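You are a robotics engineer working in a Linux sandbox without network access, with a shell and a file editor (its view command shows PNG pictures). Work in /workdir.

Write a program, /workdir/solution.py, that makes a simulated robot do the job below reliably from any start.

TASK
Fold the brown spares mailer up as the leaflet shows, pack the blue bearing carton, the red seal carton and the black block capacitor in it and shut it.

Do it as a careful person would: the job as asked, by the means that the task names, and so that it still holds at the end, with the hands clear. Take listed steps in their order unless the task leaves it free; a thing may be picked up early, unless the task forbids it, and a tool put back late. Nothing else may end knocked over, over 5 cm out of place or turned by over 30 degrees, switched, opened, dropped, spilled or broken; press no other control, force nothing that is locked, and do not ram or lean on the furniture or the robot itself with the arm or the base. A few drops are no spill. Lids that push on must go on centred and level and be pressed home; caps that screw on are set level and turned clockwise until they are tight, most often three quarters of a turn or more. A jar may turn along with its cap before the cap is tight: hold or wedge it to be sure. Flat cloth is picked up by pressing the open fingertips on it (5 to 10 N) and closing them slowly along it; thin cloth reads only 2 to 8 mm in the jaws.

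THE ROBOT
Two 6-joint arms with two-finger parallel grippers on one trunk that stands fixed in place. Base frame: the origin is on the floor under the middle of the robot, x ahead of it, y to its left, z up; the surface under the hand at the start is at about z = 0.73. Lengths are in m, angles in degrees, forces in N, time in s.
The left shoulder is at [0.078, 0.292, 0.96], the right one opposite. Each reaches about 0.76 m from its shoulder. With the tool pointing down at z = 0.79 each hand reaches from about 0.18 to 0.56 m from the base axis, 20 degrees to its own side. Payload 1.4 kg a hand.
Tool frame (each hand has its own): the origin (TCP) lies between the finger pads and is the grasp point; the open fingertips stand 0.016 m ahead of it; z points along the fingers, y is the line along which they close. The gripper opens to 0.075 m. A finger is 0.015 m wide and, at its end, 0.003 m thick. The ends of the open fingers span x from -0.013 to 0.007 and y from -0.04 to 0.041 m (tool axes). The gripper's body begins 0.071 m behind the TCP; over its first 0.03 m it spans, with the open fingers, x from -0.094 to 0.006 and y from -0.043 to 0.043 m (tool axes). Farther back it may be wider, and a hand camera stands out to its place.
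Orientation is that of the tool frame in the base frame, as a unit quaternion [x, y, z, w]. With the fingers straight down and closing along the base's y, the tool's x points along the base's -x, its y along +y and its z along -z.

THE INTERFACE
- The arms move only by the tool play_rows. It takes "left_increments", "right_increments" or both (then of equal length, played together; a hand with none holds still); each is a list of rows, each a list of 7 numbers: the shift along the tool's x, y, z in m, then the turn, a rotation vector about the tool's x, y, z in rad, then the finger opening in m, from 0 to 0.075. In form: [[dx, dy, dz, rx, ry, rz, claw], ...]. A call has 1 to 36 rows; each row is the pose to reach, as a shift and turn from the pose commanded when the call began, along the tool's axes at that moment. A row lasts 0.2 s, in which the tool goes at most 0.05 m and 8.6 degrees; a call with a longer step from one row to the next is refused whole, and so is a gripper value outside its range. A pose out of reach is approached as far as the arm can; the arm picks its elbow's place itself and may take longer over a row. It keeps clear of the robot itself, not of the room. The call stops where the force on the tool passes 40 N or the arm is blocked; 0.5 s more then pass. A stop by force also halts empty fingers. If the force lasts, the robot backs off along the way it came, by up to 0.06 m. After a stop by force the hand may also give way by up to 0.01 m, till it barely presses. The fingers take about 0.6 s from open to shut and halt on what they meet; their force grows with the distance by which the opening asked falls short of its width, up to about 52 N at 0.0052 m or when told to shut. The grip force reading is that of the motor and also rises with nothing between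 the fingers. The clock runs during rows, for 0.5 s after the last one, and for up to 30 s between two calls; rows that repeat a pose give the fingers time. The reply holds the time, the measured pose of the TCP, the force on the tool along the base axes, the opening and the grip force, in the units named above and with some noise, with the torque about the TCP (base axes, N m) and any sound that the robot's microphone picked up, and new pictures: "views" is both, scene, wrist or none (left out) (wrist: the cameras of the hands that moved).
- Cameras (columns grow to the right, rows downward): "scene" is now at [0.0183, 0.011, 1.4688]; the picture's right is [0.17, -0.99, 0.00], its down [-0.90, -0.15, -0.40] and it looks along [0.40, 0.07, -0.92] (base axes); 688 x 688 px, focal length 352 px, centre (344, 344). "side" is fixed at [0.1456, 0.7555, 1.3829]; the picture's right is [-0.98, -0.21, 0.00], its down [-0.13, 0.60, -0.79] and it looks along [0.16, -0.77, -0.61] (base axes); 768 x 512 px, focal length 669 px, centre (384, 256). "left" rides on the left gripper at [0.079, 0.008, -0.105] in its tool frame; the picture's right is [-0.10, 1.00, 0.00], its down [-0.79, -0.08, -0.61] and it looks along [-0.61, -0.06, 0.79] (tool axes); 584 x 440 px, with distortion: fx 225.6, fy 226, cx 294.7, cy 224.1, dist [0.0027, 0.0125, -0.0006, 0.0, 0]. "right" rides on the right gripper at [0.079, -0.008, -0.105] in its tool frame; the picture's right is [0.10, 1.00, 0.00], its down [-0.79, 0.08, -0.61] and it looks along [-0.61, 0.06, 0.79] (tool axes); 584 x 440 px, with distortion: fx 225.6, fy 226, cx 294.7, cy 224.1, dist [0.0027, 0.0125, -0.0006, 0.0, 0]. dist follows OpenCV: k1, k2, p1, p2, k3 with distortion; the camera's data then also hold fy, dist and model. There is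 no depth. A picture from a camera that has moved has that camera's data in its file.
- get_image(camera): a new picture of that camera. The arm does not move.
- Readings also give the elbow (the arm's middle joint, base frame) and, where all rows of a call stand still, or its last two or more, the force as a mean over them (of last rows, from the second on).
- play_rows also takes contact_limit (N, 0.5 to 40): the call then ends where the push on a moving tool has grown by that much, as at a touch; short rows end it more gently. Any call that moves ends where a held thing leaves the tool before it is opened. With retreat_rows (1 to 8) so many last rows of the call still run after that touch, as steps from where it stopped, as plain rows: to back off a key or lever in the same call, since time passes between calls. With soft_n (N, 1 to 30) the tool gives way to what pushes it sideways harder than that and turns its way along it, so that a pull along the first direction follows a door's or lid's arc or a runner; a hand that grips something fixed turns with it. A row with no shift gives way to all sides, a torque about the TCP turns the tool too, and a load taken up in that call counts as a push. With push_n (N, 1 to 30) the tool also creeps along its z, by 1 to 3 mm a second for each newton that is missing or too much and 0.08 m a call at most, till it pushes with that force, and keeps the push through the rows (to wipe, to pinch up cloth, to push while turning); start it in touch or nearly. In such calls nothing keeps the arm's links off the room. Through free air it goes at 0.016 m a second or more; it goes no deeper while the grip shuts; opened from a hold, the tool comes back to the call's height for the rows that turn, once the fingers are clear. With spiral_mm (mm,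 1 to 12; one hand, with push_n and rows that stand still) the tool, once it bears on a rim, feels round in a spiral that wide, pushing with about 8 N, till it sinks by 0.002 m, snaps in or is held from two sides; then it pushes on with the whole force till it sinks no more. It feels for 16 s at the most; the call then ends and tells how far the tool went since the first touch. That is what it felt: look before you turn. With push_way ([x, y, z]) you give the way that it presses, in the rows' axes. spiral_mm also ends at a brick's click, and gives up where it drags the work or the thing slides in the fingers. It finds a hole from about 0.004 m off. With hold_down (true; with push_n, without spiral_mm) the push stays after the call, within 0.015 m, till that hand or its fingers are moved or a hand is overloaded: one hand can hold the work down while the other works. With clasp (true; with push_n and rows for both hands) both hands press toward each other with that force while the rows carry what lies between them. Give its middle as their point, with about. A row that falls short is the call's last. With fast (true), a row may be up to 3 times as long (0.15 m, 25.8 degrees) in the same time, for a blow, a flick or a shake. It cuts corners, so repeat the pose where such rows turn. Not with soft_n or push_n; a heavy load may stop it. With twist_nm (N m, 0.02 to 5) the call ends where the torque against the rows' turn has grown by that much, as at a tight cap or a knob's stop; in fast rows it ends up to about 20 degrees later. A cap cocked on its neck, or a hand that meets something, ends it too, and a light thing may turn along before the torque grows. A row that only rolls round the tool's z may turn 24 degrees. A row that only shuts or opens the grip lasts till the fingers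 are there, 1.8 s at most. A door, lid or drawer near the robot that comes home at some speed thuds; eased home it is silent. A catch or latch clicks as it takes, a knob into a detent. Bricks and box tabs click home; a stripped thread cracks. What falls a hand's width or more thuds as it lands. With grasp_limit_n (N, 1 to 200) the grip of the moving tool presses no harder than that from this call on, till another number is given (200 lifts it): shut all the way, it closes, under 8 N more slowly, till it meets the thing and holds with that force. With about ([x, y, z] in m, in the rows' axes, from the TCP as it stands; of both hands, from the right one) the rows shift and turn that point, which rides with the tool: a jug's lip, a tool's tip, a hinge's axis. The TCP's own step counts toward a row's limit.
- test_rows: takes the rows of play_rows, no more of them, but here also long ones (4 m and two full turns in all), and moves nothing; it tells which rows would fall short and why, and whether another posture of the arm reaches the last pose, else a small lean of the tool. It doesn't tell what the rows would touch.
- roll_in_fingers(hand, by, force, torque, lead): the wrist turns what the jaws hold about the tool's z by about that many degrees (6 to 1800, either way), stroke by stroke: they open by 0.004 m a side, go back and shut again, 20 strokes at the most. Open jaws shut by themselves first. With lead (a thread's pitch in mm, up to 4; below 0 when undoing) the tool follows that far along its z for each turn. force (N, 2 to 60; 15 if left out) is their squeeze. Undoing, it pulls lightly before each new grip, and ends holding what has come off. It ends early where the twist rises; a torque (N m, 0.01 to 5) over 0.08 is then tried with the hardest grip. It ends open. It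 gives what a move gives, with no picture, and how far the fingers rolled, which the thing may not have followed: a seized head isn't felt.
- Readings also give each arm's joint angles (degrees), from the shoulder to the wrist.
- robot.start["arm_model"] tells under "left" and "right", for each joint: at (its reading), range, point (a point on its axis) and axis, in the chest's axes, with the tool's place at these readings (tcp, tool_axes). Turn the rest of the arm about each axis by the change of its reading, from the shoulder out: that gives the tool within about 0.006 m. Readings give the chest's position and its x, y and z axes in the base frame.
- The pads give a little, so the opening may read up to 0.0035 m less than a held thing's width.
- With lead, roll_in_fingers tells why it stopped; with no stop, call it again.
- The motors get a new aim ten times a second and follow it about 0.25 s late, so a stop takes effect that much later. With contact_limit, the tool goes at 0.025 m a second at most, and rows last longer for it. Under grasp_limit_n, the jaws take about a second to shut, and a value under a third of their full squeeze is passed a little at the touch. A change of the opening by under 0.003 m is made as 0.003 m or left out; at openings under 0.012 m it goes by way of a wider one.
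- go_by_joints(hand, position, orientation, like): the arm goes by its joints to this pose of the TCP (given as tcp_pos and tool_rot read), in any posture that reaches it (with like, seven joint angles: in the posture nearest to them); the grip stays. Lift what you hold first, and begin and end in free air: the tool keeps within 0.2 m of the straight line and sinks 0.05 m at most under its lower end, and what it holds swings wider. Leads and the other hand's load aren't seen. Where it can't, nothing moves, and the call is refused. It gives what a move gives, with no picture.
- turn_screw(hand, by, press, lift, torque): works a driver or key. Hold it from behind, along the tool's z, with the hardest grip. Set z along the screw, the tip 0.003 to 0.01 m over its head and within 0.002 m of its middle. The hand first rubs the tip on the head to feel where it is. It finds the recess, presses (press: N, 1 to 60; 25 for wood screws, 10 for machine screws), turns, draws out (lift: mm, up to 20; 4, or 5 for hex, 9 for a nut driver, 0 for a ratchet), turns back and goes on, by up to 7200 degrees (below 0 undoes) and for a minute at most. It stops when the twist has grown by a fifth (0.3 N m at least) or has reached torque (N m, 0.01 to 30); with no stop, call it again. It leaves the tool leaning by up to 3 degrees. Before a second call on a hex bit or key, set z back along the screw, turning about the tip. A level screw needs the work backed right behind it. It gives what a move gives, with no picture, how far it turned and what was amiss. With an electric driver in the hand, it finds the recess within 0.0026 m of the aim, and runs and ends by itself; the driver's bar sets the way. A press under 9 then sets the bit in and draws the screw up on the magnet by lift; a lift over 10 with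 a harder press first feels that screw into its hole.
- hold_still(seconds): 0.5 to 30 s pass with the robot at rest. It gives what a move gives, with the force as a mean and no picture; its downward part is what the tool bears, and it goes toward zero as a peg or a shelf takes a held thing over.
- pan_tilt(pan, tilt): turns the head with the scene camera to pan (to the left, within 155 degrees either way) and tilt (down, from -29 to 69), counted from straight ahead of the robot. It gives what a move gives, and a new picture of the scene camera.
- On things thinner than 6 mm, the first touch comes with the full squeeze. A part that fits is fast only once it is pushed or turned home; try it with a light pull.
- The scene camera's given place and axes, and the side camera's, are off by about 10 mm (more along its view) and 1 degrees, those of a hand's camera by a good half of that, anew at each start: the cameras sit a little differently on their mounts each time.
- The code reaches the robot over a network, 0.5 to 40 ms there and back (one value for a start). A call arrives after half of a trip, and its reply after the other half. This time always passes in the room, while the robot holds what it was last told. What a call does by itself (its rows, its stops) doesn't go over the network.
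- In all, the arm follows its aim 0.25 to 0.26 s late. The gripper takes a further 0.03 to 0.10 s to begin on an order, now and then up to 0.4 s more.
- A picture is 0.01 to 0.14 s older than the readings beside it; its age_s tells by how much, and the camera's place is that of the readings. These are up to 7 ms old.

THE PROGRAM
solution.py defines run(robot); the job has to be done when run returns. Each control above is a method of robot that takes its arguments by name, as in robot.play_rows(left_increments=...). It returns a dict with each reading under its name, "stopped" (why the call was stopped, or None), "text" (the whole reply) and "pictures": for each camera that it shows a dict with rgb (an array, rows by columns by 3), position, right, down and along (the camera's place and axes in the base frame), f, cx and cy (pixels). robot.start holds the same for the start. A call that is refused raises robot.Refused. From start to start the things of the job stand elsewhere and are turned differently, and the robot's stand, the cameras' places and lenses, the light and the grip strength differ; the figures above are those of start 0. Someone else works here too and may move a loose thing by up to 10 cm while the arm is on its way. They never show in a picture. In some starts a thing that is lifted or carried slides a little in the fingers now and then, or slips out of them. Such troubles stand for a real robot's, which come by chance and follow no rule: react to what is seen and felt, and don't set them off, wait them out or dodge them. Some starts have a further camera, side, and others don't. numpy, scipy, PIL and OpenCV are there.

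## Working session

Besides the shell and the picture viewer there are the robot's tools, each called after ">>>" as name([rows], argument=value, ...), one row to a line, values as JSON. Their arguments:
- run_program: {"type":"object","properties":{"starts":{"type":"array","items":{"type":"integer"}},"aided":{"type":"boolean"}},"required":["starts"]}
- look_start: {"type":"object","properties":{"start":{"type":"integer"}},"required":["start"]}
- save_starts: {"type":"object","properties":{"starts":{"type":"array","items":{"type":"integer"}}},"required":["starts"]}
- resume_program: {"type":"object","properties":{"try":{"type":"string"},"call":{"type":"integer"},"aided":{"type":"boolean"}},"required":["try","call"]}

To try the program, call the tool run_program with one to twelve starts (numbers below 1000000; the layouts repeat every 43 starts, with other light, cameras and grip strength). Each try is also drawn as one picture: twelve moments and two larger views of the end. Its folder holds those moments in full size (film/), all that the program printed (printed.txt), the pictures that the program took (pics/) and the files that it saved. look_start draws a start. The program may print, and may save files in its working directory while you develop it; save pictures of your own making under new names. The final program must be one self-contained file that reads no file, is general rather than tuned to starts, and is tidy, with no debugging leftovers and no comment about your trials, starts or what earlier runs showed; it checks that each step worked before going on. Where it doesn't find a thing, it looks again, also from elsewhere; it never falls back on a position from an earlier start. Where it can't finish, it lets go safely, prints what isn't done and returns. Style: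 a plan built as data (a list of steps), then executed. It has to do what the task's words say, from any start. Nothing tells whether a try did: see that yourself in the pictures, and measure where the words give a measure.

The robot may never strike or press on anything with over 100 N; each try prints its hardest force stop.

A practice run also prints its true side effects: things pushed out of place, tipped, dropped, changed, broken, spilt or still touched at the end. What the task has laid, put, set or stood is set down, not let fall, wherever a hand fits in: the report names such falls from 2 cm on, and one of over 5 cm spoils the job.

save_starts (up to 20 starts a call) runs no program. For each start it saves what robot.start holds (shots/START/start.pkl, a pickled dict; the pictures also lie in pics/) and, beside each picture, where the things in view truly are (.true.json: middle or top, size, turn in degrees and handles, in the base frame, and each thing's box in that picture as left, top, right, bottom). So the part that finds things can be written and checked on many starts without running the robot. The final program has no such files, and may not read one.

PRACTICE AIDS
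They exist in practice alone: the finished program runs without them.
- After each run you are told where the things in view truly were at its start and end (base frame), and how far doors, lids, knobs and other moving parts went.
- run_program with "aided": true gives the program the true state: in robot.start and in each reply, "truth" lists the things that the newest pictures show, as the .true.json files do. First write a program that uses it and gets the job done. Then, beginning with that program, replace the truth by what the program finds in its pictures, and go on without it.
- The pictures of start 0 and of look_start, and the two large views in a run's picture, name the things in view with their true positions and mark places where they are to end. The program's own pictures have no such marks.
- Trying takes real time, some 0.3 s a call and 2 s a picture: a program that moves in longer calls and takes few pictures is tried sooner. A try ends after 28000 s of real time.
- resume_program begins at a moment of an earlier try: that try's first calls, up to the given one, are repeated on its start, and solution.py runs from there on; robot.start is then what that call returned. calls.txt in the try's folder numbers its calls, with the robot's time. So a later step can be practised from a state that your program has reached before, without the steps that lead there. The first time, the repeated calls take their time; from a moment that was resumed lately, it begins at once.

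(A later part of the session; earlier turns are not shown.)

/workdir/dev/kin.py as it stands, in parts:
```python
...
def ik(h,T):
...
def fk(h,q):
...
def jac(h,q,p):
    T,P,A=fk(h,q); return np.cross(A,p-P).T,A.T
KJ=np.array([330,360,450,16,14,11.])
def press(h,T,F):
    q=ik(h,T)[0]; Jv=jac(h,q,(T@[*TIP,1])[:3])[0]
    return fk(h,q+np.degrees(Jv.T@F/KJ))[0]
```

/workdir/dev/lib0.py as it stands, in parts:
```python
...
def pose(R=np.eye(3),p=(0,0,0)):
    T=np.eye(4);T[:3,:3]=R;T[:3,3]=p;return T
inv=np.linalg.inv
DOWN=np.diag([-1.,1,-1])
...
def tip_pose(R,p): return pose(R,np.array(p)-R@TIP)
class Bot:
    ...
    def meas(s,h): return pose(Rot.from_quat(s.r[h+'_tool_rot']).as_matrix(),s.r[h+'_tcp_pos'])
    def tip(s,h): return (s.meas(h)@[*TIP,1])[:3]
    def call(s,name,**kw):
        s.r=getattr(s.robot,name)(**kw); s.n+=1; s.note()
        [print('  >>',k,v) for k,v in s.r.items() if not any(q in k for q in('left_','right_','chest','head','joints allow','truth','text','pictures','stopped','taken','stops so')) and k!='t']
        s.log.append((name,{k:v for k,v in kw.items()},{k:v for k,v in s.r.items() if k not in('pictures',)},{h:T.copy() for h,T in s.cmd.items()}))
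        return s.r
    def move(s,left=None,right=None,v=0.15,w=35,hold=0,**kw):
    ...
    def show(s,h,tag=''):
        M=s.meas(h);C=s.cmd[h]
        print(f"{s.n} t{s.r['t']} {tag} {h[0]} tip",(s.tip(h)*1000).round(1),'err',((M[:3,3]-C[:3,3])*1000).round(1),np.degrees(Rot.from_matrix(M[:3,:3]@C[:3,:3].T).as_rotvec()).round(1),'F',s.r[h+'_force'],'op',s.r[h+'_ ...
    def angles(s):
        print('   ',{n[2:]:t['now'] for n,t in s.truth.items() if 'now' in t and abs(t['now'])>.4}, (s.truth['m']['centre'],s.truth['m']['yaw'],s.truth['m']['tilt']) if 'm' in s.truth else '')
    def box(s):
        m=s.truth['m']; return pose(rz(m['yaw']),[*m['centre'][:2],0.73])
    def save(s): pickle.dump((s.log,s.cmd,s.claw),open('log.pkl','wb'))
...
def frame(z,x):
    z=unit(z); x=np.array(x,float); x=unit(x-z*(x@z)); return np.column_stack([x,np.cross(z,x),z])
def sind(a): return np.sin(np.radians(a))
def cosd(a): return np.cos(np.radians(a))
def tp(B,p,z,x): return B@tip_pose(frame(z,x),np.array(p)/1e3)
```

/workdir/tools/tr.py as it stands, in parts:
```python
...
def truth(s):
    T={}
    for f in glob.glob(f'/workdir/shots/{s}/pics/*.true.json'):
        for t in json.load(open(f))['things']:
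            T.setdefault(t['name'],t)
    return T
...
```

>>> run_program(starts=[29], aided=true)

```text
start 29: the program ran to its end; ended at 38 s after 27 calls; force stops 0; side effects: pk mailer is still touched; picture: runs/015_start29/film.png
truly, at the start (base frame, m): brown spares mailer middle [0.42, -0.002, 0.731], turned -89.0 degrees; blue bearing carton middle [0.528, 0.243, 0.738], turned 72.0 degrees; brown spares mailer inside top [0.424, -0.002, 0.733], turned -89.0 degrees; red seal carton middle [0.53, 0.33, 0.74], turned -118.0 degrees; black block capacitor middle [0.648, -0.285, 0.739], turned 131.0 degrees; brown spares mailer right front ear middle [0.341, -0.116, 0.731], turned to -0.0 degrees (shut 90.0, open 0.0); brown spares mailer right wall top middle [0.424, -0.161, 0.731], turned to -0.0 degrees (shut 90.0, open 0.0); brown spares mailer right outer wall middle [0.423, -0.127, 0.731], turned to -0.0 degrees (shut 90.0, open 0.0); brown spares mailer right inner wall middle [0.425, -0.195, 0.731], turned to -0.0 degrees (shut 90.0, open 0.0); brown spares mailer right back ear middle [0.504, -0.112, 0.731], turned to 0.0 degrees (shut 90.0, open 0.0); brown spares mailer front wall middle [0.337, -0.004, 0.731], turned to 0.0 degrees (shut 90.0, open 0.0); brown spares mailer back wall middle [0.503, 0.001, 0.731], turned to -0.0 degrees (shut 90.0, open 0.0); brown spares mailer right lid wing middle [0.587, -0.102, 0.731], turned to 0.0 degrees (shut 90.0, open 0.0); large former block middle [0.42, 0.49, 0.736], turned -8.0 degrees; brown spares mailer left front ear middle [0.335, 0.109, 0.731], turned to -0.0 degrees (shut 90.0, open 0.0); brown spares mailer lid middle [0.584, 0.003, 0.731], turned to -0.0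 degrees (shut 90.0, open 0.0)
truly, at the end (base frame, m): brown spares mailer middle [0.425, -0.003, 0.731], turned -86.0 degrees; blue bearing carton middle [0.528, 0.243, 0.738], turned 72.0 degrees; brown spares mailer inside top [0.429, -0.003, 0.733], turned -86.0 degrees; red seal carton middle [0.53, 0.33, 0.74], turned -118.0 degrees; black block capacitor middle [0.648, -0.285, 0.739], turned 131.0 degrees; brown spares mailer left outer wall middle [0.415, 0.122, 0.732], turned to 0.0 degrees (shut 90.0, open 0.0); brown spares mailer right front ear middle [0.352, -0.121, 0.732], turned to 0.0 degrees (shut 90.0, open 0.0); brown spares mailer left back ear middle [0.498, 0.115, 0.732], turned to 0.0 degrees (shut 90.0, open 0.0); brown spares mailer back wall middle [0.508, 0.003, 0.732], turned to 0.0 degrees (shut 90.0, open 0.0); brown spares mailer front wall middle [0.342, -0.009, 0.732], turned to 0.3 degrees (shut 90.0, open 0.0); brown spares mailer left front ear middle [0.335, 0.103, 0.732], turned to 0.0 degrees (shut 90.0, open 0.0); brown spares mailer left wall top middle [0.413, 0.156, 0.732], turned to -0.0 degrees (shut 90.0, open 0.0); brown spares mailer left inner wall middle [0.41, 0.19, 0.732], turned to -0.0 degrees (shut 90.0, open 0.0); brown spares mailer right outer wall middle [0.434, -0.128, 0.732], turned to 0.0 degrees (shut 90.0, open 0.0); brown spares mailer right wall top middle [0.437, -0.163, 0.732], turned to 0.0 degrees (shut 90.0, open 0.0); brown spares mailer left lid wing middle [0.581, 0.114, 0.732], turned to 0.0 degrees (shut 90.0, open 0.0)
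truly, parts that move: brown spares mailer right front ear turns from 90 (shut) to 0 (open) degrees: -0 at the start, -0 to -0 on the way, 0 at the end; brown spares mailer right wall top turns from 90 (shut) to 0 (open) degrees: -0 at the start, -0 to -0 on the way, 0 at the end; brown spares mailer right outer wall turns from 90 (shut) to 0 (open) degrees: -0 at the start, -0 to -0 on the way, 0 at the end; brown spares mailer right inner wall turns from 90 (shut) to 0 (open) degrees: -0 at the start, -0 to -0 on the way, 0 at the end; brown spares mailer right back ear turns from 90 (shut) to 0 (open) degrees: 0 at the start, 0 to 0 on the way, 0 at the end; brown spares mailer front wall turns from 90 (shut) to 0 (open) degrees: 0 at the start, 0 to 3.3 on the way, 0.3 at the end; brown spares mailer back wall turns from 90 (shut) to 0 (open) degrees: -0 at the start, -0 to -0 on the way, 0 at the end; brown spares mailer right lid wing turns from 90 (shut) to 0 (open) degrees: 0 at the start, 0 to 0 on the way, 0 at the end
3 t6.7  l tip [422.   45.5 731.1] err [-1.5 -6.3 14.2] [-3.3  1.4 -0.2] F [-0.4, 5.7, 14.3] op 0.0
tilt 20 F 4
6 t12.6  r tip [332.9 -64.  745. ] err [-0.5 -0.4  3.2] [-0.1 -0.2 -0.3] F [-1.6, -0.6, 10.6] op 0.0749
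2.273193631514925
7 t14.5  r tip [343.  -64.4 746. ] err [-8.8 -3.5 -3.3] [-0.7  2.4 -0.2] F [-1.7, 0.2, 4.2] op 0.0749
8 t15.5 (3, 0.1) r tip [350.5 -60.5 751.8] err [-3.6 -0.4 -2.3] [ 0.1  0.7 -0.2] F [0.9, 0.9, -0.2] op 0.0749
9 t16.4 (6, 0.1) r tip [352.7 -59.2 756.2] err [-1.5  1.  -1. ] [ 0.4  0.1 -0.1] F [0.3, 0.7, -0.6] op 0.0749
10 t17.4 (10, 0.1) r tip [352.4 -58.9 760.5] err [-1.8  1.5 -0.7] [ 0.   0.3 -0.1] F [-0.1, -1.0, -0.6] op 0.0749
tilt 5 F 5
14 t22.1  r tip [338.9 -67.  734.8] err [-0.8 -0.6  2.5] [ 0.1 -0.1 -0.3] F [0.5, -0.3, 4.8] op 0.0749
1.6567381581144234
15 t24.4  r tip [349.9 -67.7 735.5] err [-16.2  -6.7  -2.9] [-1.3  3.8 -0.6] F [-2.1, -0.6, 1.7] op 0.0749
16 t25.4 (3, 1.3) r tip [350.9 -67.4 737.6] err [-16.1  -6.7  -4.7] [-1.3  4.  -0.5] F [-2.3, -1.7, -1.6] op 0.0749
17 t26.3 (6, 3.3) r tip [351.6 -67.5 740.6] err [-15.4  -6.6  -4.8] [-1.4  3.8 -0.3] F [-2.3, -1.2, -0.4] op 0.0749
18 t27.3 (10, 1.0) r tip [364.2 -60.4 748.6] err [-3.7  0.2 -1. ] [ 0.1  0.9 -0.1] F [0.0, -0.1, -0.4] op 0.0749
tilt 30 F 6
22 t32.1  r tip [338.  -70.2 751.2] err [-0.  -0.9  3.4] [-0.6 -0.3 -0.1] F [-6.3, -1.4, 14.8] op 0.0749
2.438354628558148
23 t34.3  r tip [340.7 -70.7 751. ] err [-17.6  -5.9  -8.1] [-1.2  5.   0.3] F [-11.4, -1.0, 13.0] op 0.0749
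24 t35.2 (3, 0.3) r tip [358.7 -64.1 763.1] err [-2.6 -0.2 -1.6] [ 0.   0.6 -0.3] F [-0.1, -0.3, -0.1] op 0.0749
25 t36.2 (6, 0.3) r tip [360.4 -63.8 766.7] err [-0.7  0.3 -0.8] [ 0.2  0.1 -0.2] F [-0.1, 1.0, -1.1] op 0.0749
26 t37.2 (10, 0.3) r tip [360.7 -63.7 770.2] err [-0.3  0.6 -1.1] [ 0.3 -0.2 -0.2] F [-0.4, 0.7, -0.2] op 0.0749
```

```bash
cd /workdir && cat > dev/e6.py <<'EOF'
def fp(B,p,z,x,off):
    R=frame(z,x); return B@pose(R,np.array(p)/1e3-R@np.array(off)/1e3)
def run(robot):
    b=Bot(robot); B=b.box()
    b.move(left=(tip_pose(DOWN,[.3,.25,.9]),0.0),right=(tip_pose(DOWN,[.3,-.25,.9]),0.0),views='scene')
    z=(sind(40),0,-cosd(40)); x=(0,-1,0)
    b.move(left=tp(B,(-35,5,40),z,x))
    b.move(left=press('left',tp(B,(-35,5,2),z,x),np.array([0,0,-28])),v=.05,views='scene'); b.show('left')
    def fw(): return b.truth.get('m front wall',{}).get('now')
    def mf(): return np.round(b.r.get('right_mean force',b.r['right_force']),1)
    for name,t,F,x,op,off in (('flank',12,9,(1,0,0),0,(0,-3,16)),('inner',8,9,(1,0,0),.075,(0,37.5,16)),('flank',5,12,(1,0,0),0,(0,-3,16))):
        B=b.box(); print(name,t,F,B[:2,3])
        z=(0,sind(t),-cosd(t))
        T=lambda y,zz:fp(B,(65,y,zz),z,x,off)
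        b.move(right=[(T(-123,40),op),T(-121,8)])
        b.move(right=T(-121,-1.5),v=.02,hold=2)
        pt=lambda:((inv(B)@b.meas('right')@[*(np.array(off)/1e3),1])[:3]*1e3).round(1)
        z0=pt()[2]; print(' table',pt(),mf())
        def arc(a,R,F,Fz=0): return press('right',T(-51.6-R*cosd(a),z0+R*sind(a)),B[:3,:3]@[0,F*cosd(a),-F*sind(a)-Fz])
        b.move(right=[arc(0,63,0,2),arc(0,63,3,3),arc(0,63,F,3)],v=.03,hold=3); print(' push',pt(),mf())
        for a in (2,4,6,8,11,15,20,30):
            b.move(right=arc(a,63,F,2),v=.03,views='both' if a in(6,20) else 'scene',hold=3); print(' ',a,fw(),pt(),mf())
            if a>=6 and fw()<2: break
        if fw()>15: break
        b.move(right=[arc(a,63,0),T(-140,40)],views='scene')
    else:
        b.save(); return
    b.move(right=[arc(30,63,0),arc(30,75,0)],v=.03,views='scene'); print('rest after 30',fw())
    b.call('hold_still',seconds=4); b.call('get_image',camera='scene'); print('later',fw())
    b.move(right=(arc(30,100,0),0.0)); B=b.box()
    z=(-sind(10),sind(38),-cosd(38)); x=(1,0,0)
    U=lambda a,d=0:tp(B,(60,-51.6-50*cosd(a)-(4+d)*sind(a),1.5+50*sind(a)-(4+d)*cosd(a)),z,x)
    if fw()>12:
        b.move(right=[tp(B,(60,-135,30),z,x),tp(B,(60,-130,6),z,x),tp(B,(60,-105,6),z,x),U(25)],v=.05,views='both'); print('under',fw())
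        a0=25
        for a in (45,60,90,110,130):
            b.move(right=[U(c) for c in np.linspace(a0,a,5)[1:]],v=.05,hold=3,views='both'); o=[a,fw(),mf()]
            for d in (10,20):
                b.move(right=U(a-d),v=.05,hold=3,views='scene'); o+=['|',fw(),mf()]
            a0=max(a-45,15); b.move(right=[U(c) for c in np.linspace(a-20,a0,4)[1:]],v=.05,hold=3,views='scene'); print(*o,'|',fw(),mf())
        b.call('hold_still',seconds=10); b.call('get_image',camera='scene'); print('later',fw()); b.angles()
    b.save()
EOF
cat dev/lib0.py dev/kin.py dev/e6.py > solution.py
```

```text
(no output)
```

>>> run_program(starts=[29], aided=true)

```text
start 29: the program ran to its end; ended at 48 s after 28 calls; force stops 0; side effects: pk mailer is still touched; picture: runs/016_start29/film.png
truly, at the start (base frame, m): brown spares mailer middle [0.42, -0.002, 0.731], turned -89.0 degrees; blue bearing carton middle [0.528, 0.243, 0.738], turned 72.0 degrees; brown spares mailer inside top [0.424, -0.002, 0.733], turned -89.0 degrees; red seal carton middle [0.53, 0.33, 0.74], turned -118.0 degrees; black block capacitor middle [0.648, -0.285, 0.739], turned 131.0 degrees; brown spares mailer right front ear middle [0.341, -0.116, 0.731], turned to -0.0 degrees (shut 90.0, open 0.0); brown spares mailer right wall top middle [0.424, -0.161, 0.731], turned to -0.0 degrees (shut 90.0, open 0.0); brown spares mailer right outer wall middle [0.423, -0.127, 0.731], turned to -0.0 degrees (shut 90.0, open 0.0); brown spares mailer right inner wall middle [0.425, -0.195, 0.731], turned to -0.0 degrees (shut 90.0, open 0.0); brown spares mailer right back ear middle [0.504, -0.112, 0.731], turned to 0.0 degrees (shut 90.0, open 0.0); brown spares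 mailer front wall middle [0.337, -0.004, 0.731], turned to 0.0 degrees (shut 90.0, open 0.0); brown spares mailer back wall middle [0.503, 0.001, 0.731], turned to -0.0 degrees (shut 90.0, open 0.0); brown spares mailer right lid wing middle [0.587, -0.102, 0.731], turned to 0.0 degrees (shut 90.0, open 0.0); large former block middle [0.42, 0.49, 0.736], turned -8.0 degrees; brown spares mailer left front ear middle [0.335, 0.109, 0.731], turned to -0.0 degrees (shut 90.0, open 0.0); brown spares mailer lid middle [0.584, 0.003, 0.731], turned to -0.0 degrees (shut 90.0, open 0.0)
truly, at the end (base frame, m): brown spares mailer middle [0.437, -0.006, 0.731], turned -79.0 degrees; blue bearing carton middle [0.528, 0.243, 0.738], turned 72.0 degrees; brown spares mailer inside top [0.441, -0.005, 0.733], turned -79.0 degrees; red seal carton middle [0.53, 0.33, 0.74], turned -118.0 degrees; black block capacitor middle [0.648, -0.285, 0.739], turned 131.0 degrees; brown spares mailer left outer wall middle [0.414, 0.117, 0.732], turned to 0.1 degrees (shut 90.0, open 0.0); brown spares mailer left back ear middle [0.496, 0.12, 0.732], turned to 0.1 degrees (shut 90.0, open 0.0); brown spares mailer left wall top middle [0.407, 0.151, 0.732], turned to -0.0 degrees (shut 90.0, open 0.0); brown spares mailer left front ear middle [0.336, 0.089, 0.732], turned to 0.1 degrees (shut 90.0, open 0.0); brown spares mailer back wall middle [0.519, 0.009, 0.732], turned to 0.0 degrees (shut 90.0, open 0.0); brown spares mailer front wall middle [0.356, -0.021, 0.732], turned to 0.0 degrees (shut 90.0, open 0.0); brown spares mailer right front ear middle [0.378, -0.132, 0.732], turned to 0.1 degrees (shut 90.0, open 0.0); brown spares mailer left inner wall middle [0.401,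 0.184, 0.732], turned to -0.0 degrees (shut 90.0, open 0.0); brown spares mailer left lid wing middle [0.579, 0.128, 0.732], turned to 0.0 degrees (shut 90.0, open 0.0); brown spares mailer lid middle [0.599, 0.025, 0.732], turned to -0.0 degrees (shut 90.0, open 0.0); brown spares mailer right outer wall middle [0.461, -0.129, 0.732], turned to 0.2 degrees (shut 90.0, open 0.0)
truly, parts that move: brown spares mailer right front ear turns from 90 (shut) to 0 (open) degrees: -0 at the start, -0 to 0.1 on the way, 0.1 at the end; brown spares mailer right wall top turns from 90 (shut) to 0 (open) degrees: -0 at the start, -0 to -0 on the way, -0 at the end; brown spares mailer right outer wall turns from 90 (shut) to 0 (open) degrees: -0 at the start, -0 to 0.2 on the way, 0.2 at the end; brown spares mailer right inner wall turns from 90 (shut) to 0 (open) degrees: -0 at the start, -0 to -0 on the way, -0 at the end; brown spares mailer right back ear turns from 90 (shut) to 0 (open) degrees: 0 at the start, 0 to 0 on the way, 0 at the end; brown spares mailer front wall turns from 90 (shut) to 0 (open) degrees: 0 at the start, 0 to 12.7 on the way, 0 at the end; brown spares mailer back wall turns from 90 (shut) to 0 (open) degrees: -0 at the start, -0 to -0 on the way, 0 at the end; brown spares mailer right lid wing turns from 90 (shut) to 0 (open) degrees: 0 at the start, 0 to 0 on the way, 0 at the end
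3 t7.3  l tip [416.5  52.5 723.2] err [ -4.7 -19.7  32.6] [-9.3  3.7  0.3] F [-1.6, 13.2, 35.9] op 0.0
flank 12 9 [ 0.42  -0.002]
 table [  64.5 -121.4    0.4] [-0.8  0.6  6.2]
 push [  65.9 -108.5    1.8] [-5.2 -0.5  0.3]
  2 0.7 [  65.9 -108.5    2.6] [-5.  -1.8 -1.1]
  4 2.3 [  66.  -108.3    4.6] [-4.9 -1.9 -1.4]
  6 0.9 [ 56.  -91.2  12.7] [-0.3  0.2 -0.3]
inner 8 9 [ 0.423 -0.003]
 table [  65.5 -121.6    0.3] [-0.2 -0.1  3.1]
 push [  66.9 -110.8    0.6] [-6.3 -1.9  1.1]
  2 1.2 [  67.  -110.1    1.5] [-4.9 -1.5 -1.2]
  4 2.0 [  67.4 -109.8    2.5] [-5.  -2.2 -1.6]
  6 4.7 [  67.4 -109.4    5.5] [-4.2 -1.5 -1.9]
  8 6.2 [  67.6 -109.1    7. ] [-5.1 -2.1 -2.2]
  11 8.3 [  67.8 -108.7    9.5] [-4.3 -1.9 -2.3]
  15 12.7 [  68.1 -107.4   14.6] [-3.4 -2.  -3.1]
  20 0.1 [ 56.8 -87.1  20.4] [-0.7  0.2 -0.9]
flank 5 12 [ 0.426 -0.005]
 table [  64.9 -121.2    0.1] [-0.6 -0.4  2.4]
 push [ 62.  -95.9   2.6] [-4.9 -0.9  0.6]
  2 0.0 [ 54.  -75.4   8.5] [-0.7  0.3 -0.5]
  4 0.0 [ 51.7 -72.9  12.1] [-0.   0.  -0.7]
  6 0.0 [ 50.8 -72.4  14. ] [ 0.1  0.2 -0.4]
```

```bash
cd /workdir && cat >> dev/kin.py <<'EOF'
def load(h,T,F,off):
    q=ik(h,T)[0]; Jv=jac(h,q,(T@[*(np.array(off)/1e3),1])[:3])[0]
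    return fk(h,q+np.degrees(Jv.T@np.array(F,float)/KJ))[0]
def fp(B,p,z,x,off):
    R=frame(z,x); return B@pose(R,np.array(p)/1e3-R@np.array(off)/1e3)
EOF
cat > dev/e7.py <<'EOF'
def run(robot):
    b=Bot(robot); B=b.box()
    b.move(left=(tip_pose(DOWN,[.3,.25,.9]),0.0),right=(tip_pose(DOWN,[.3,-.25,.9]),0.075),views='scene')
    def fw(): return b.truth.get('m front wall',{}).get('now')
    def mf(): return np.round(b.r.get('right_mean force',b.r['right_force']),1)
    x=(1,0,0); X=40
    def pt(s): return ((inv(B)@b.meas('right')@[0,s*b.r['right_opening']/2,.016,1])[:3]*1e3).round(1)
    def st(*a): print(*a,'wall',fw(),'O',pt(1),'I',pt(-1),'F',mf(),'op',b.r['right_opening'],b.r['right_finger_force'])
    Z=lambda t:(0,sind(t),-cosd(t))
    O=lambda t,zz:fp(B,(X,-118,zz),Z(t),x,(0,37.5,16))
    b.move(right=[O(6,40),O(6,6)]); b.move(right=O(6,-1.5),v=.02,hold=3,views='both'); st('O down')
    z0=pt(1)[2]
    def I(t,P,op=73): off=(0,-op/2,16); return load('right',fp(B,(X,-43,z0+3),Z(t),x,off),(0,0,-P),off)
    b.move(right=I(3,16,75),v=.02,w=10,hold=3); st('I down')
    b.move(right=(None,0.0),hold=8,grasp_limit_n=9,views='both'); st('squeeze')
    for t in (0,-4,-8,-14,-22,-30,-40):
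        b.move(right=I(t,16,b.r['right_opening']*1e3),w=20,hold=3,views='both' if t in(-8,-30) else 'scene'); st(t)
        if t<-6 and fw()<2: break
    b.move(right=(None,0.075),hold=4,grasp_limit_n=200,views='both'); st('open')
    b.move(right=pose(p=(0,0,.05))@b.cmd['right'],views='scene'); st('up'); b.angles()
    b.call('hold_still',seconds=5); b.call('get_image',camera='scene'); print('later',fw())
    if fw()<12: b.save(); return
    b.move(right=(tp(b.box(),(60,-150,80),Z(20),x),0.0)); B=b.box()
    z=(sind(30),0,-cosd(30)); x=(0,-1,0)
    b.move(left=tp(B,(-45,5,40),z,x))
    b.move(left=press('left',tp(B,(-45,5,3),z,x),np.array([0,0,-15])),v=.05,views='scene'); b.show('left'); B=b.box()
    z=(-sind(10),sind(38),-cosd(38)); x=(1,0,0)
    U=lambda a,d=0:tp(B,(60,-51.6-50*cosd(a)-(4+d)*sind(a),1.5+50*sind(a)-(4+d)*cosd(a)),z,x)
    b.move(right=[tp(B,(60,-135,30),z,x),tp(B,(60,-130,6),z,x),tp(B,(60,-110,6),z,x),U(25)],v=.05,views='both'); print('under',fw())
    a0=25
    for a in (45,60,90,110,135):
        b.move(right=[U(c) for c in np.linspace(a0,a,5)[1:]],v=.05,hold=3,views='both'); o=[a,fw(),mf()]
        for d in (15,):
            b.move(right=U(a-d),v=.05,hold=3,views='scene'); o+=['|',fw(),mf()]
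        a0=max(a-55,15); b.move(right=[U(c) for c in np.linspace(a-15,a0,4)[1:]],v=.05,hold=3,views='scene'); print(*o,'|',fw(),mf())
    b.call('hold_still',seconds=10); b.call('get_image',camera='scene'); print('later',fw()); b.angles()
    b.save()
EOF
cat dev/lib0.py dev/kin.py dev/e7.py > solution.py
```

```text
(no output)
```

>>> run_program(starts=[29], aided=true)

```text
start 29: the program ran to its end; ended at 32 s after 13 calls; force stops 0; side effects: none; picture: runs/017_start29/film.png
truly, at the start (base frame, m): brown spares mailer middle [0.42, -0.002, 0.731], turned -89.0 degrees; blue bearing carton middle [0.528, 0.243, 0.738], turned 72.0 degrees; brown spares mailer inside top [0.424, -0.002, 0.733], turned -89.0 degrees; red seal carton middle [0.53, 0.33, 0.74], turned -118.0 degrees; black block capacitor middle [0.648, -0.285, 0.739], turned 131.0 degrees; brown spares mailer right front ear middle [0.341, -0.116, 0.731], turned to -0.0 degrees (shut 90.0, open 0.0); brown spares mailer right wall top middle [0.424, -0.161, 0.731], turned to -0.0 degrees (shut 90.0, open 0.0); brown spares mailer right outer wall middle [0.423, -0.127, 0.731], turned to -0.0 degrees (shut 90.0, open 0.0); brown spares mailer right inner wall middle [0.425, -0.195, 0.731], turned to -0.0 degrees (shut 90.0, open 0.0); brown spares mailer right back ear middle [0.504, -0.112, 0.731], turned to 0.0 degrees (shut 90.0, open 0.0); brown spares mailer front wall middle [0.337, -0.004, 0.731], turned to 0.0 degrees (shut 90.0, open 0.0); brown spares mailer back wall middle [0.503, 0.001, 0.731], turned to -0.0 degrees (shut 90.0, open 0.0); brown spares mailer right lid wing middle [0.587, -0.102, 0.731], turned to 0.0 degrees (shut 90.0, open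 0.0); large former block middle [0.42, 0.49, 0.736], turned -8.0 degrees; brown spares mailer left front ear middle [0.335, 0.109, 0.731], turned to -0.0 degrees (shut 90.0, open 0.0); brown spares mailer lid middle [0.584, 0.003, 0.731], turned to -0.0 degrees (shut 90.0, open 0.0)
truly, at the end (base frame, m): brown spares mailer middle [0.422, 0.0, 0.732], turned -89.0 degrees; blue bearing carton middle [0.528, 0.243, 0.738], turned 72.0 degrees; brown spares mailer inside top [0.426, 0.0, 0.733], turned -89.0 degrees; red seal carton middle [0.53, 0.33, 0.74], turned -118.0 degrees; black block capacitor middle [0.648, -0.285, 0.739], turned 131.0 degrees; brown spares mailer front wall middle [0.339, -0.001, 0.733], turned to 1.9 degrees (shut 90.0, open 0.0); brown spares mailer right front ear middle [0.342, -0.114, 0.732], turned to 0.0 degrees (shut 90.0, open 0.0); brown spares mailer right outer wall middle [0.424, -0.125, 0.732], turned to 0.0 degrees (shut 90.0, open 0.0); brown spares mailer right wall top middle [0.424, -0.16, 0.732], turned to -0.0 degrees (shut 90.0, open 0.0); brown spares mailer left front ear middle [0.339, 0.111, 0.732], turned to 0.0 degrees (shut 90.0, open 0.0); brown spares mailer back wall middle [0.505, 0.001, 0.732], turned to -0.0 degrees (shut 90.0, open 0.0); brown spares mailer right back ear middle [0.505, -0.111, 0.732], turned to 0.0 degrees (shut 90.0, open 0.0); brown spares mailer right inner wall middle [0.425, -0.194, 0.732], turned to 0.0 degrees (shut 90.0, open 0.0); brown spares mailer left outer wall middle [0.42, 0.125, 0.732], turned to 0.1 degrees (shut 90.0, open 0.0); brown spares mailer left wall top middle [0.419, 0.16, 0.732], turned to 0.0 degrees (shut 90.0, open 0.0); brown spares mailer left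 back ear middle [0.502, 0.114, 0.732], turned to 0.0 degrees (shut 90.0, open 0.0)
truly, parts that move: brown spares mailer right front ear turns from 90 (shut) to 0 (open) degrees: -0 at the start, -0 to -0 on the way, 0 at the end; brown spares mailer right wall top turns from 90 (shut) to 0 (open) degrees: -0 at the start, -0 to -0 on the way, -0 at the end; brown spares mailer right outer wall turns from 90 (shut) to 0 (open) degrees: -0 at the start, -0 to -0 on the way, 0 at the end; brown spares mailer right inner wall turns from 90 (shut) to 0 (open) degrees: -0 at the start, -0 to -0 on the way, 0 at the end; brown spares mailer right back ear turns from 90 (shut) to 0 (open) degrees: 0 at the start, 0 to 0 on the way, 0 at the end; brown spares mailer front wall turns from 90 (shut) to 0 (open) degrees: 0 at the start, 0 to 12.4 on the way, 1.9 at the end; brown spares mailer back wall turns from 90 (shut) to 0 (open) degrees: -0 at the start, -0 to -0 on the way, -0 at the end; brown spares mailer right lid wing turns from 90 (shut) to 0 (open) degrees: 0 at the start, 0 to 0 on the way, 0 at the end
O down wall 0.0 O [  39.6 -118.3    0.5] I [ 39.8 -43.8   7.9] F [0.3 0.1 5. ] op 0.0749 0.0
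I down wall 0.0 O [  39.1 -120.7   -0.8] I [ 39.  -46.2   1.8] F [ 4.  -0.4 13.8] op 0.0746 0.0
squeeze wall 0.0 O [  39.3 -119.3   -0.7] I [ 39.3 -54.9   0.7] F [ 0.4 -0.2 13.4] op 0.0644 6.0
0 wall 3.7 O [  41.  -117.5    3.1] I [ 41.2 -53.1   0.7] F [-2.6  0.1 13.1] op 0.0644 5.5
-4 wall 8.1 O [  40.8 -116.5    8. ] I [ 41.3 -55.5   1. ] F [-2.6  0.1 11.9] op 0.0614 6.2
-8 wall 12.4 O [  41.1 -115.3   12.7] I [ 41.7 -55.3   1.3] F [-3.7 -0.3 12.8] op 0.0611 5.9
-14 wall 1.8 O [ 39.2 -97.8  12.7] I [ 39.1 -59.3   2.1] F [-1.9 -0.9  9.4] op 0.0399 0.1
open wall 1.8 O [  39.5 -125.6   24.1] I [ 40.4 -55.    1.3] F [-3.1  1.4 12.4] op 0.0742 0.1
up wall 1.9 O [  31.1 -109.    57.2] I [ 30.2 -36.3  39. ] F [ 0.   0.4 -1. ] op 0.0749 0.0
    {'front wall': 1.9} ([0.422, 0.0, 0.732], -89.0, 0)
later 1.9
```

```bash
cd /workdir && cat > dev/e8.py <<'EOF'
def run(robot):
    b=Bot(robot); B=b.box()
    b.move(left=(tip_pose(DOWN,[.3,.25,.9]),0.0),right=(tip_pose(DOWN,[.3,-.25,.9]),0.0),views='scene')
    z=(sind(20),0,-cosd(20)); x=(0,-1,0)
    b.move(left=tp(B,(-45,0,40),z,x))
    b.move(left=press('left',tp(B,(-45,0,3),z,x),np.array([0,0,-20])),v=.05,views='scene'); b.show('left'); B=b.box()
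    def an(): return [b.truth.get('m right '+k,{}).get('now') for k in('outer wall','wall top','inner wall')]
    def mf(): return np.round(B[:3,:3].T@b.r.get('right_mean force',b.r['right_force']),1)
    t=16; z=(-sind(t),0,-cosd(t)); Y=-25
    T=lambda xx,zz:tp(B,(xx,Y,zz),z,x)
    pt=lambda:((inv(B)@[*b.tip('right'),1])[:3]*1e3).round(1)
    b.move(right=[T(236,40),T(236,8)]); b.move(right=T(235,-.5),v=.02,hold=2); z0=pt()[2]; print(pt(),mf())
    def arc(a,F,Fz=0):
        return press('right',T(96.3+63*cosd(a)+6.8*cosd(1.52*a)+61*cosd(1.98*a),z0+63*sind(a)+6.8*sind(1.52*a)+61*sind(1.98*a)),B[:3,:3]@[-F*cosd(1.5*a),0,-F*sind(1.5*a)-Fz])
    b.move(right=[arc(0,0,2),arc(0,3,2)],v=.03,hold=3); print(' push',pt(),mf())
    for a in (2,5,10,15,20,27,35):
        b.move(right=arc(a,3 if a<12 else 2,.5),v=.04,views='both' if a in(10,27) else 'scene',hold=3); print(' ',a,an(),pt(),mf())
    b.move(right=pose(p=B[:3,:3]@[.07,0,0])@b.cmd['right'],v=.04,views='both'); print('rest',an())
    b.call('hold_still',seconds=5); b.call('get_image',camera='scene'); print('later',an())
    if an()[0]<5: b.save(); return
    t=52; z=(-sind(t),0,-cosd(t)); Y=0
    U=lambda a,d=0:T(93.3+45*cosd(a)+4*sind(a),1.5+45*sind(a)-4*cosd(a))
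    b.move(right=[T(270,60),T(260,7)]); b.move(right=[T(190,6),T(150,8),U(25)],v=.05,views='both'); print('under',an())
    a0=25
    for a in (45,60,90,110,130):
        b.move(right=[U(c) for c in np.linspace(a0,a,5)[1:]],v=.05,hold=3,views='both'); o=[a,an()[0],mf()]
        for d in (15,):
            b.move(right=U(a-d),v=.05,hold=3,views='scene'); o+=['|',an()[0],mf()]
        a0=max(a-60,15); b.move(right=[U(c) for c in np.linspace(a-15,a0,4)[1:]],v=.05,hold=3,views='scene'); print(*o,'|',an(),mf())
    b.call('hold_still',seconds=10); b.call('get_image',camera='scene'); print('later',an()); b.angles()
    b.save()
EOF
cat dev/lib0.py dev/kin.py dev/e8.py > solution.py
```

```text
(no output)
```

>>> run_program(starts=[29], aided=true)

```text
start 29: the program ran to its end; ended at 32 s after 16 calls; force stops 0; side effects: pk mailer is still touched; picture: runs/018_start29/film.png
truly, at the start (base frame, m): brown spares mailer middle [0.42, -0.002, 0.731], turned -89.0 degrees; blue bearing carton middle [0.528, 0.243, 0.738], turned 72.0 degrees; brown spares mailer inside top [0.424, -0.002, 0.733], turned -89.0 degrees; red seal carton middle [0.53, 0.33, 0.74], turned -118.0 degrees; black block capacitor middle [0.648, -0.285, 0.739], turned 131.0 degrees; brown spares mailer right front ear middle [0.341, -0.116, 0.731], turned to -0.0 degrees (shut 90.0, open 0.0); brown spares mailer right wall top middle [0.424, -0.161, 0.731], turned to -0.0 degrees (shut 90.0, open 0.0); brown spares mailer right outer wall middle [0.423, -0.127, 0.731], turned to -0.0 degrees (shut 90.0, open 0.0); brown spares mailer right inner wall middle [0.425, -0.195, 0.731], turned to -0.0 degrees (shut 90.0, open 0.0); brown spares mailer right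 back ear middle [0.504, -0.112, 0.731], turned to 0.0 degrees (shut 90.0, open 0.0); brown spares mailer front wall middle [0.337, -0.004, 0.731], turned to 0.0 degrees (shut 90.0, open 0.0); brown spares mailer back wall middle [0.503, 0.001, 0.731], turned to -0.0 degrees (shut 90.0, open 0.0); brown spares mailer right lid wing middle [0.587, -0.102, 0.731], turned to 0.0 degrees (shut 90.0, open 0.0); large former block middle [0.42, 0.49, 0.736], turned -8.0 degrees; brown spares mailer left front ear middle [0.335, 0.109, 0.731], turned to -0.0 degrees (shut 90.0, open 0.0); brown spares mailer lid middle [0.584, 0.003, 0.731], turned to -0.0 degrees (shut 90.0, open 0.0)
truly, at the end (base frame, m): brown spares mailer middle [0.42, -0.002, 0.731], turned -89.0 degrees; blue bearing carton middle [0.528, 0.243, 0.738], turned 72.0 degrees; brown spares mailer inside top [0.424, -0.002, 0.733], turned -89.0 degrees; red seal carton middle [0.53, 0.33, 0.74], turned -118.0 degrees; black block capacitor middle [0.648, -0.285, 0.739], turned 131.0 degrees; brown spares mailer left outer wall middle [0.416, 0.123, 0.731], turned to 0.0 degrees (shut 90.0, open 0.0); brown spares mailer left front ear middle [0.335, 0.109, 0.731], turned to 0.0 degrees (shut 90.0, open 0.0); brown spares mailer left back ear middle [0.498, 0.113, 0.731], turned to 0.0 degrees (shut 90.0, open 0.0); brown spares mailer left wall top middle [0.415, 0.158, 0.731], turned to -0.0 degrees (shut 90.0, open 0.0); brown spares mailer front wall middle [0.337, -0.004, 0.731], turned to 0.0 degrees (shut 90.0, open 0.0); brown spares mailer back wall middle [0.503, 0.0, 0.731], turned to 0.0 degrees (shut 90.0, open 0.0); brown spares mailer right inner wall middle [0.425, -0.196, 0.731],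 turned to 0.0 degrees (shut 90.0, open 0.0); brown spares mailer left inner wall middle [0.415, 0.192, 0.731], turned to -0.0 degrees (shut 90.0, open 0.0); brown spares mailer right wall top middle [0.424, -0.162, 0.731], turned to -0.0 degrees (shut 90.0, open 0.0); brown spares mailer right outer wall middle [0.423, -0.127, 0.731], turned to -0.0 degrees (shut 90.0, open 0.0); brown spares mailer left lid wing middle [0.581, 0.107, 0.731], turned to 0.0 degrees (shut 90.0, open 0.0)
truly, parts that move: brown spares mailer right front ear turns from 90 (shut) to 0 (open) degrees: -0 at the start, -0 to -0 on the way, -0 at the end; brown spares mailer right wall top turns from 90 (shut) to 0 (open) degrees: -0 at the start, -0 to -0 on the way, -0 at the end; brown spares mailer right outer wall turns from 90 (shut) to 0 (open) degrees: -0 at the start, -0 to -0 on the way, -0 at the end; brown spares mailer right inner wall turns from 90 (shut) to 0 (open) degrees: -0 at the start, -0 to -0 on the way, 0 at the end; brown spares mailer right back ear turns from 90 (shut) to 0 (open) degrees: 0 at the start, 0 to 0 on the way, 0 at the end; brown spares mailer front wall turns from 90 (shut) to 0 (open) degrees: 0 at the start, 0 to 0 on the way, 0 at the end; brown spares mailer back wall turns from 90 (shut) to 0 (open) degrees: -0 at the start, -0 to -0 on the way, 0 at the end; brown spares mailer right lid wing turns from 90 (shut) to 0 (open) degrees: 0 at the start, 0 to 0 on the way, 0 at the end
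3 t6.5  l tip [416.8  56.4 730.2] err [-2.5 -7.  15.6] [-2.7  1.6  0.3] F [-0.6, 4.9, 23.8] op 0.0
[234.7 -25.1   0.9] [ 0.2 -0.2  0.4]
 push [223.5 -24.5   1.5] [ 1.1 -0.5  0.5]
  2 [0.0, -0.0, 0.0] [220.  -24.4   7.8] [ 0.4  0.6 -0.1]
  5 [0.0, -0.0, 0.0] [219.7 -24.3  18.1] [ 0.3  0.1 -0.4]
  10 [0.0, -0.0, 0.0] [216.8 -25.5  33.5] [ 0.1  0.  -0.4]
  15 [0.0, -0.0, 0.0] [212.4 -25.   48.7] [ 0.3  0.3 -0.8]
  20 [0.0, -0.0, 0.0] [204.4 -24.6  64.1] [-0.   0.2 -0.4]
  27 [0.0, -0.0, 0.0] [190.6 -24.2  81.8] [ 0.2  0.  -0.7]
  35 [0.0, -0.0, 0.0] [171.3 -24.7  97.6] [ 0.2  0.1 -0.6]
rest [0.0, -0.0, 0.0]
later [-0.0, -0.0, 0.0]
```

```bash
cd /workdir && python - <<'EOF'
s=open('dev/e8.py').read()
s=s.replace("""    t=16; z=(-sind(t),0,-cosd(t)); Y=-25
    T=lambda xx,zz:tp(B,(xx,Y,zz),z,x)
    pt=lambda:((inv(B)@[*b.tip('right'),1])[:3]*1e3).round(1)
    b.move(right=[T(236,40),T(236,8)]); b.move(right=T(235,-.5),v=.02,hold=2); z0=pt()[2]; print(pt(),mf())
""","""    t=9; z=(-sind(t),0,-cosd(t)); Y=-28; off=(0,-37.5,16)
    T=lambda xx,zz:fp(B,(xx,Y,zz),z,x,off)
    pt=lambda:((inv(B)@b.meas('right')@[*(np.array(off)/1e3),1])[:3]*1e3).round(1)
    b.move(right=[(T(232,40),.075),T(232,8)]); zc=-2
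    while 1:
        b.move(right=T(231,zc),v=.02,hold=3); z0=pt()[2]; print(pt(),mf()); zc-=2
        if mf()[2]>3.5: break
""").replace("T(96.3+63","T(93.3+63").replace("arc(0,0,2),arc(0,3,2)","arc(0,0,4),arc(0,3,4)")
s=s.replace("""    U=lambda a,d=0""","""    T=lambda xx,zz:tp(B,(xx,Y,zz),z,x)
    U=lambda a,d=0""").replace("[T(270,60),T(260,7)]","[(T(270,60),0.),T(260,7)]").replace("pt(),mf())\n    b.move(right=pose","pt(),mf())\n        if a>4 and an()[0]<1: return\n    b.move(right=pose")
open('dev/e8.py','w').write(s)
EOF
cat dev/lib0.py dev/kin.py dev/e8.py > solution.py
```

```text
(no output)
```

>>> run_program(starts=[29], aided=true)

```text
start 29: the program ran to its end; ended at 17 s after 9 calls; force stops 0; side effects: pk mailer is still touched; picture: runs/019_start29/film.png
truly, at the start (base frame, m): brown spares mailer middle [0.42, -0.002, 0.731], turned -89.0 degrees; blue bearing carton middle [0.528, 0.243, 0.738], turned 72.0 degrees; brown spares mailer inside top [0.424, -0.002, 0.733], turned -89.0 degrees; red seal carton middle [0.53, 0.33, 0.74], turned -118.0 degrees; black block capacitor middle [0.648, -0.285, 0.739], turned 131.0 degrees; brown spares mailer right front ear middle [0.341, -0.116, 0.731], turned to -0.0 degrees (shut 90.0, open 0.0); brown spares mailer right wall top middle [0.424, -0.161, 0.731], turned to -0.0 degrees (shut 90.0, open 0.0); brown spares mailer right outer wall middle [0.423, -0.127, 0.731], turned to -0.0 degrees (shut 90.0, open 0.0); brown spares mailer right inner wall middle [0.425, -0.195, 0.731], turned to -0.0 degrees (shut 90.0, open 0.0); brown spares mailer right back ear middle [0.504, -0.112, 0.731], turned to 0.0 degrees (shut 90.0, open 0.0); brown spares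 mailer front wall middle [0.337, -0.004, 0.731], turned to 0.0 degrees (shut 90.0, open 0.0); brown spares mailer back wall middle [0.503, 0.001, 0.731], turned to -0.0 degrees (shut 90.0, open 0.0); brown spares mailer right lid wing middle [0.587, -0.102, 0.731], turned to 0.0 degrees (shut 90.0, open 0.0); large former block middle [0.42, 0.49, 0.736], turned -8.0 degrees; brown spares mailer left front ear middle [0.335, 0.109, 0.731], turned to -0.0 degrees (shut 90.0, open 0.0); brown spares mailer lid middle [0.584, 0.003, 0.731], turned to -0.0 degrees (shut 90.0, open 0.0)
truly, at the end (base frame, m): brown spares mailer middle [0.42, -0.002, 0.731], turned -89.0 degrees; blue bearing carton middle [0.528, 0.243, 0.738], turned 72.0 degrees; brown spares mailer inside top [0.424, -0.002, 0.733], turned -89.0 degrees; red seal carton middle [0.53, 0.33, 0.74], turned -118.0 degrees; black block capacitor middle [0.648, -0.285, 0.739], turned 131.0 degrees; brown spares mailer right inner wall middle [0.425, -0.195, 0.732], turned to -0.0 degrees (shut 90.0, open 0.0); brown spares mailer right wall top middle [0.424, -0.161, 0.732], turned to 0.0 degrees (shut 90.0, open 0.0); brown spares mailer left outer wall middle [0.416, 0.123, 0.731], turned to 0.0 degrees (shut 90.0, open 0.0); brown spares mailer right outer wall middle [0.423, -0.127, 0.732], turned to 0.0 degrees (shut 90.0, open 0.0); brown spares mailer right front ear middle [0.341, -0.116, 0.732], turned to -0.0 degrees (shut 90.0, open 0.0); brown spares mailer left front ear middle [0.335, 0.109, 0.731], turned to 0.0 degrees (shut 90.0, open 0.0); brown spares mailer left back ear middle [0.498, 0.113, 0.731], turned to 0.0 degrees (shut 90.0, open 0.0); brown spares mailer left wall top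 middle [0.415, 0.158, 0.731], turned to -0.0 degrees (shut 90.0, open 0.0); brown spares mailer front wall middle [0.337, -0.004, 0.731], turned to 0.0 degrees (shut 90.0, open 0.0); brown spares mailer back wall middle [0.503, 0.0, 0.731], turned to 0.0 degrees (shut 90.0, open 0.0); brown spares mailer left inner wall middle [0.415, 0.192, 0.731], turned to -0.0 degrees (shut 90.0, open 0.0)
truly, parts that move: brown spares mailer right front ear turns from 90 (shut) to 0 (open) degrees: -0 at the start, -0 to -0 on the way, -0 at the end; brown spares mailer right wall top turns from 90 (shut) to 0 (open) degrees: -0 at the start, -0 to -0 on the way, 0 at the end; brown spares mailer right outer wall turns from 90 (shut) to 0 (open) degrees: -0 at the start, -0 to -0 on the way, 0 at the end; brown spares mailer right inner wall turns from 90 (shut) to 0 (open) degrees: -0 at the start, -0 to -0 on the way, -0 at the end; brown spares mailer right back ear turns from 90 (shut) to 0 (open) degrees: 0 at the start, 0 to 0 on the way, 0 at the end; brown spares mailer front wall turns from 90 (shut) to 0 (open) degrees: 0 at the start, 0 to 0 on the way, 0 at the end; brown spares mailer back wall turns from 90 (shut) to 0 (open) degrees: -0 at the start, -0 to -0 on the way, 0 at the end; brown spares mailer right lid wing turns from 90 (shut) to 0 (open) degrees: 0 at the start, 0 to 0 on the way, 0 at the end
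3 t6.5  l tip [417.4  56.6 730.4] err [-2.  -6.8 15.8] [-2.7  1.3  0.3] F [0.2, 4.3, 22.1] op 0.0
[231.6 -28.1  -0.6] [0.4 0.  2.2]
[231.9 -27.9  -1.2] [ 0.2 -0.3  6. ]
 push [227.4 -27.7  -0.8] [2.7 0.3 3.5]
  2 [0.0, 0.0, -0.0] [216.6 -28.3   4.8] [-0.2  0.4 -0.5]
  5 [0.0, 0.0, -0.0] [216.4 -27.4  14.6] [-0.   0.7 -0.3]
```

```bash
cd /workdir && python - <<'EOF'
s=open('dev/e8.py').read()
s=s.replace("arc(0,0,4),arc(0,3,4)]","arc(0,0,1.5),arc(0,6,1.5),arc(0,4,1.5)]").replace("arc(a,3 if a<12 else 2,.5)","arc(a,3.5 if a<12 else 2,.5)")
open('dev/e8.py','w').write(s)
EOF
cat dev/lib0.py dev/kin.py dev/e8.py > solution.py
```

```text
(no output)
```

>>> run_program(starts=[29], aided=true)

```text
start 29: the program ran to its end; ended at 20 s after 11 calls; force stops 0; side effects: pk mailer is still touched; picture: runs/020_start29/film.png
truly, at the start (base frame, m): brown spares mailer middle [0.42, -0.002, 0.731], turned -89.0 degrees; blue bearing carton middle [0.528, 0.243, 0.738], turned 72.0 degrees; brown spares mailer inside top [0.424, -0.002, 0.733], turned -89.0 degrees; red seal carton middle [0.53, 0.33, 0.74], turned -118.0 degrees; black block capacitor middle [0.648, -0.285, 0.739], turned 131.0 degrees; brown spares mailer right front ear middle [0.341, -0.116, 0.731], turned to -0.0 degrees (shut 90.0, open 0.0); brown spares mailer right wall top middle [0.424, -0.161, 0.731], turned to -0.0 degrees (shut 90.0, open 0.0); brown spares mailer right outer wall middle [0.423, -0.127, 0.731], turned to -0.0 degrees (shut 90.0, open 0.0); brown spares mailer right inner wall middle [0.425, -0.195, 0.731], turned to -0.0 degrees (shut 90.0, open 0.0); brown spares mailer right back ear middle [0.504, -0.112, 0.731], turned to 0.0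 degrees (shut 90.0, open 0.0); brown spares mailer front wall middle [0.337, -0.004, 0.731], turned to 0.0 degrees (shut 90.0, open 0.0); brown spares mailer back wall middle [0.503, 0.001, 0.731], turned to -0.0 degrees (shut 90.0, open 0.0); brown spares mailer right lid wing middle [0.587, -0.102, 0.731], turned to 0.0 degrees (shut 90.0, open 0.0); large former block middle [0.42, 0.49, 0.736], turned -8.0 degrees; brown spares mailer left front ear middle [0.335, 0.109, 0.731], turned to -0.0 degrees (shut 90.0, open 0.0); brown spares mailer lid middle [0.584, 0.003, 0.731], turned to -0.0 degrees (shut 90.0, open 0.0)
truly, at the end (base frame, m): brown spares mailer middle [0.42, -0.002, 0.731], turned -89.0 degrees; blue bearing carton middle [0.528, 0.243, 0.738], turned 72.0 degrees; brown spares mailer inside top [0.424, -0.002, 0.733], turned -89.0 degrees; red seal carton middle [0.53, 0.33, 0.74], turned -118.0 degrees; black block capacitor middle [0.648, -0.285, 0.739], turned 131.0 degrees; brown spares mailer left outer wall middle [0.416, 0.123, 0.732], turned to 0.0 degrees (shut 90.0, open 0.0); brown spares mailer right inner wall middle [0.425, -0.195, 0.732], turned to 0.0 degrees (shut 90.0, open 0.0); brown spares mailer right wall top middle [0.424, -0.162, 0.732], turned to -0.3 degrees (shut 90.0, open 0.0); brown spares mailer right outer wall middle [0.423, -0.127, 0.732], turned to 0.1 degrees (shut 90.0, open 0.0); brown spares mailer left front ear middle [0.335, 0.109, 0.732], turned to 0.0 degrees (shut 90.0, open 0.0); brown spares mailer left back ear middle [0.498, 0.113, 0.732], turned to 0.0 degrees (shut 90.0, open 0.0); brown spares mailer left wall top middle [0.415, 0.158, 0.732], turned to -0.0 degrees (shut 90.0, open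 0.0); brown spares mailer front wall middle [0.337, -0.004, 0.732], turned to 0.0 degrees (shut 90.0, open 0.0); brown spares mailer back wall middle [0.503, 0.0, 0.732], turned to 0.0 degrees (shut 90.0, open 0.0); brown spares mailer right front ear middle [0.341, -0.116, 0.732], turned to 0.0 degrees (shut 90.0, open 0.0); brown spares mailer left inner wall middle [0.415, 0.192, 0.732], turned to -0.0 degrees (shut 90.0, open 0.0)
truly, parts that move: brown spares mailer right front ear turns from 90 (shut) to 0 (open) degrees: -0 at the start, -0 to -0 on the way, 0 at the end; brown spares mailer right wall top turns from 90 (shut) to 0 (open) degrees: -0 at the start, -0.3 to 5.7 on the way, -0.3 at the end; brown spares mailer right outer wall turns from 90 (shut) to 0 (open) degrees: -0 at the start, -0 to 8.4 on the way, 0.1 at the end; brown spares mailer right inner wall turns from 90 (shut) to 0 (open) degrees: -0 at the start, -0 to 5.1 on the way, 0 at the end; brown spares mailer right back ear turns from 90 (shut) to 0 (open) degrees: 0 at the start, 0 to 0 on the way, 0 at the end; brown spares mailer front wall turns from 90 (shut) to 0 (open) degrees: 0 at the start, 0 to 0 on the way, 0 at the end; brown spares mailer back wall turns from 90 (shut) to 0 (open) degrees: -0 at the start, -0 to -0 on the way, 0 at the end; brown spares mailer right lid wing turns from 90 (shut) to 0 (open) degrees: 0 at the start, 0 to 0 on the way, 0 at the end
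3 t6.5  l tip [416.6  56.4 730.3] err [-2.7 -6.9 15.7] [-3.1  1.6  0.3] F [-0.8, 4.8, 22.2] op 0.0
[231.8 -27.5  -0.8] [ 0.1 -0.5  2.5]
[231.7 -27.6  -1.3] [ 0.7 -0.7  5.8]
 push [220.1 -27.   -0.6] [1.3 0.9 3. ]
  2 [1.5, 0.3, 0.1] [220.1 -26.8   4. ] [ 0.9  0.6 -0.6]
  5 [4.2, 2.1, 1.8] [219.3 -26.7  14.3] [ 1.2  0.1 -0.8]
  10 [8.4, 5.7, 5.1] [215.9 -26.8  30.9] [ 2.2  0.2 -0.6]
  15 [0.1, -0.3, 0.0] [208.7 -27.3  46.6] [-0.2  0.9 -0.6]
```

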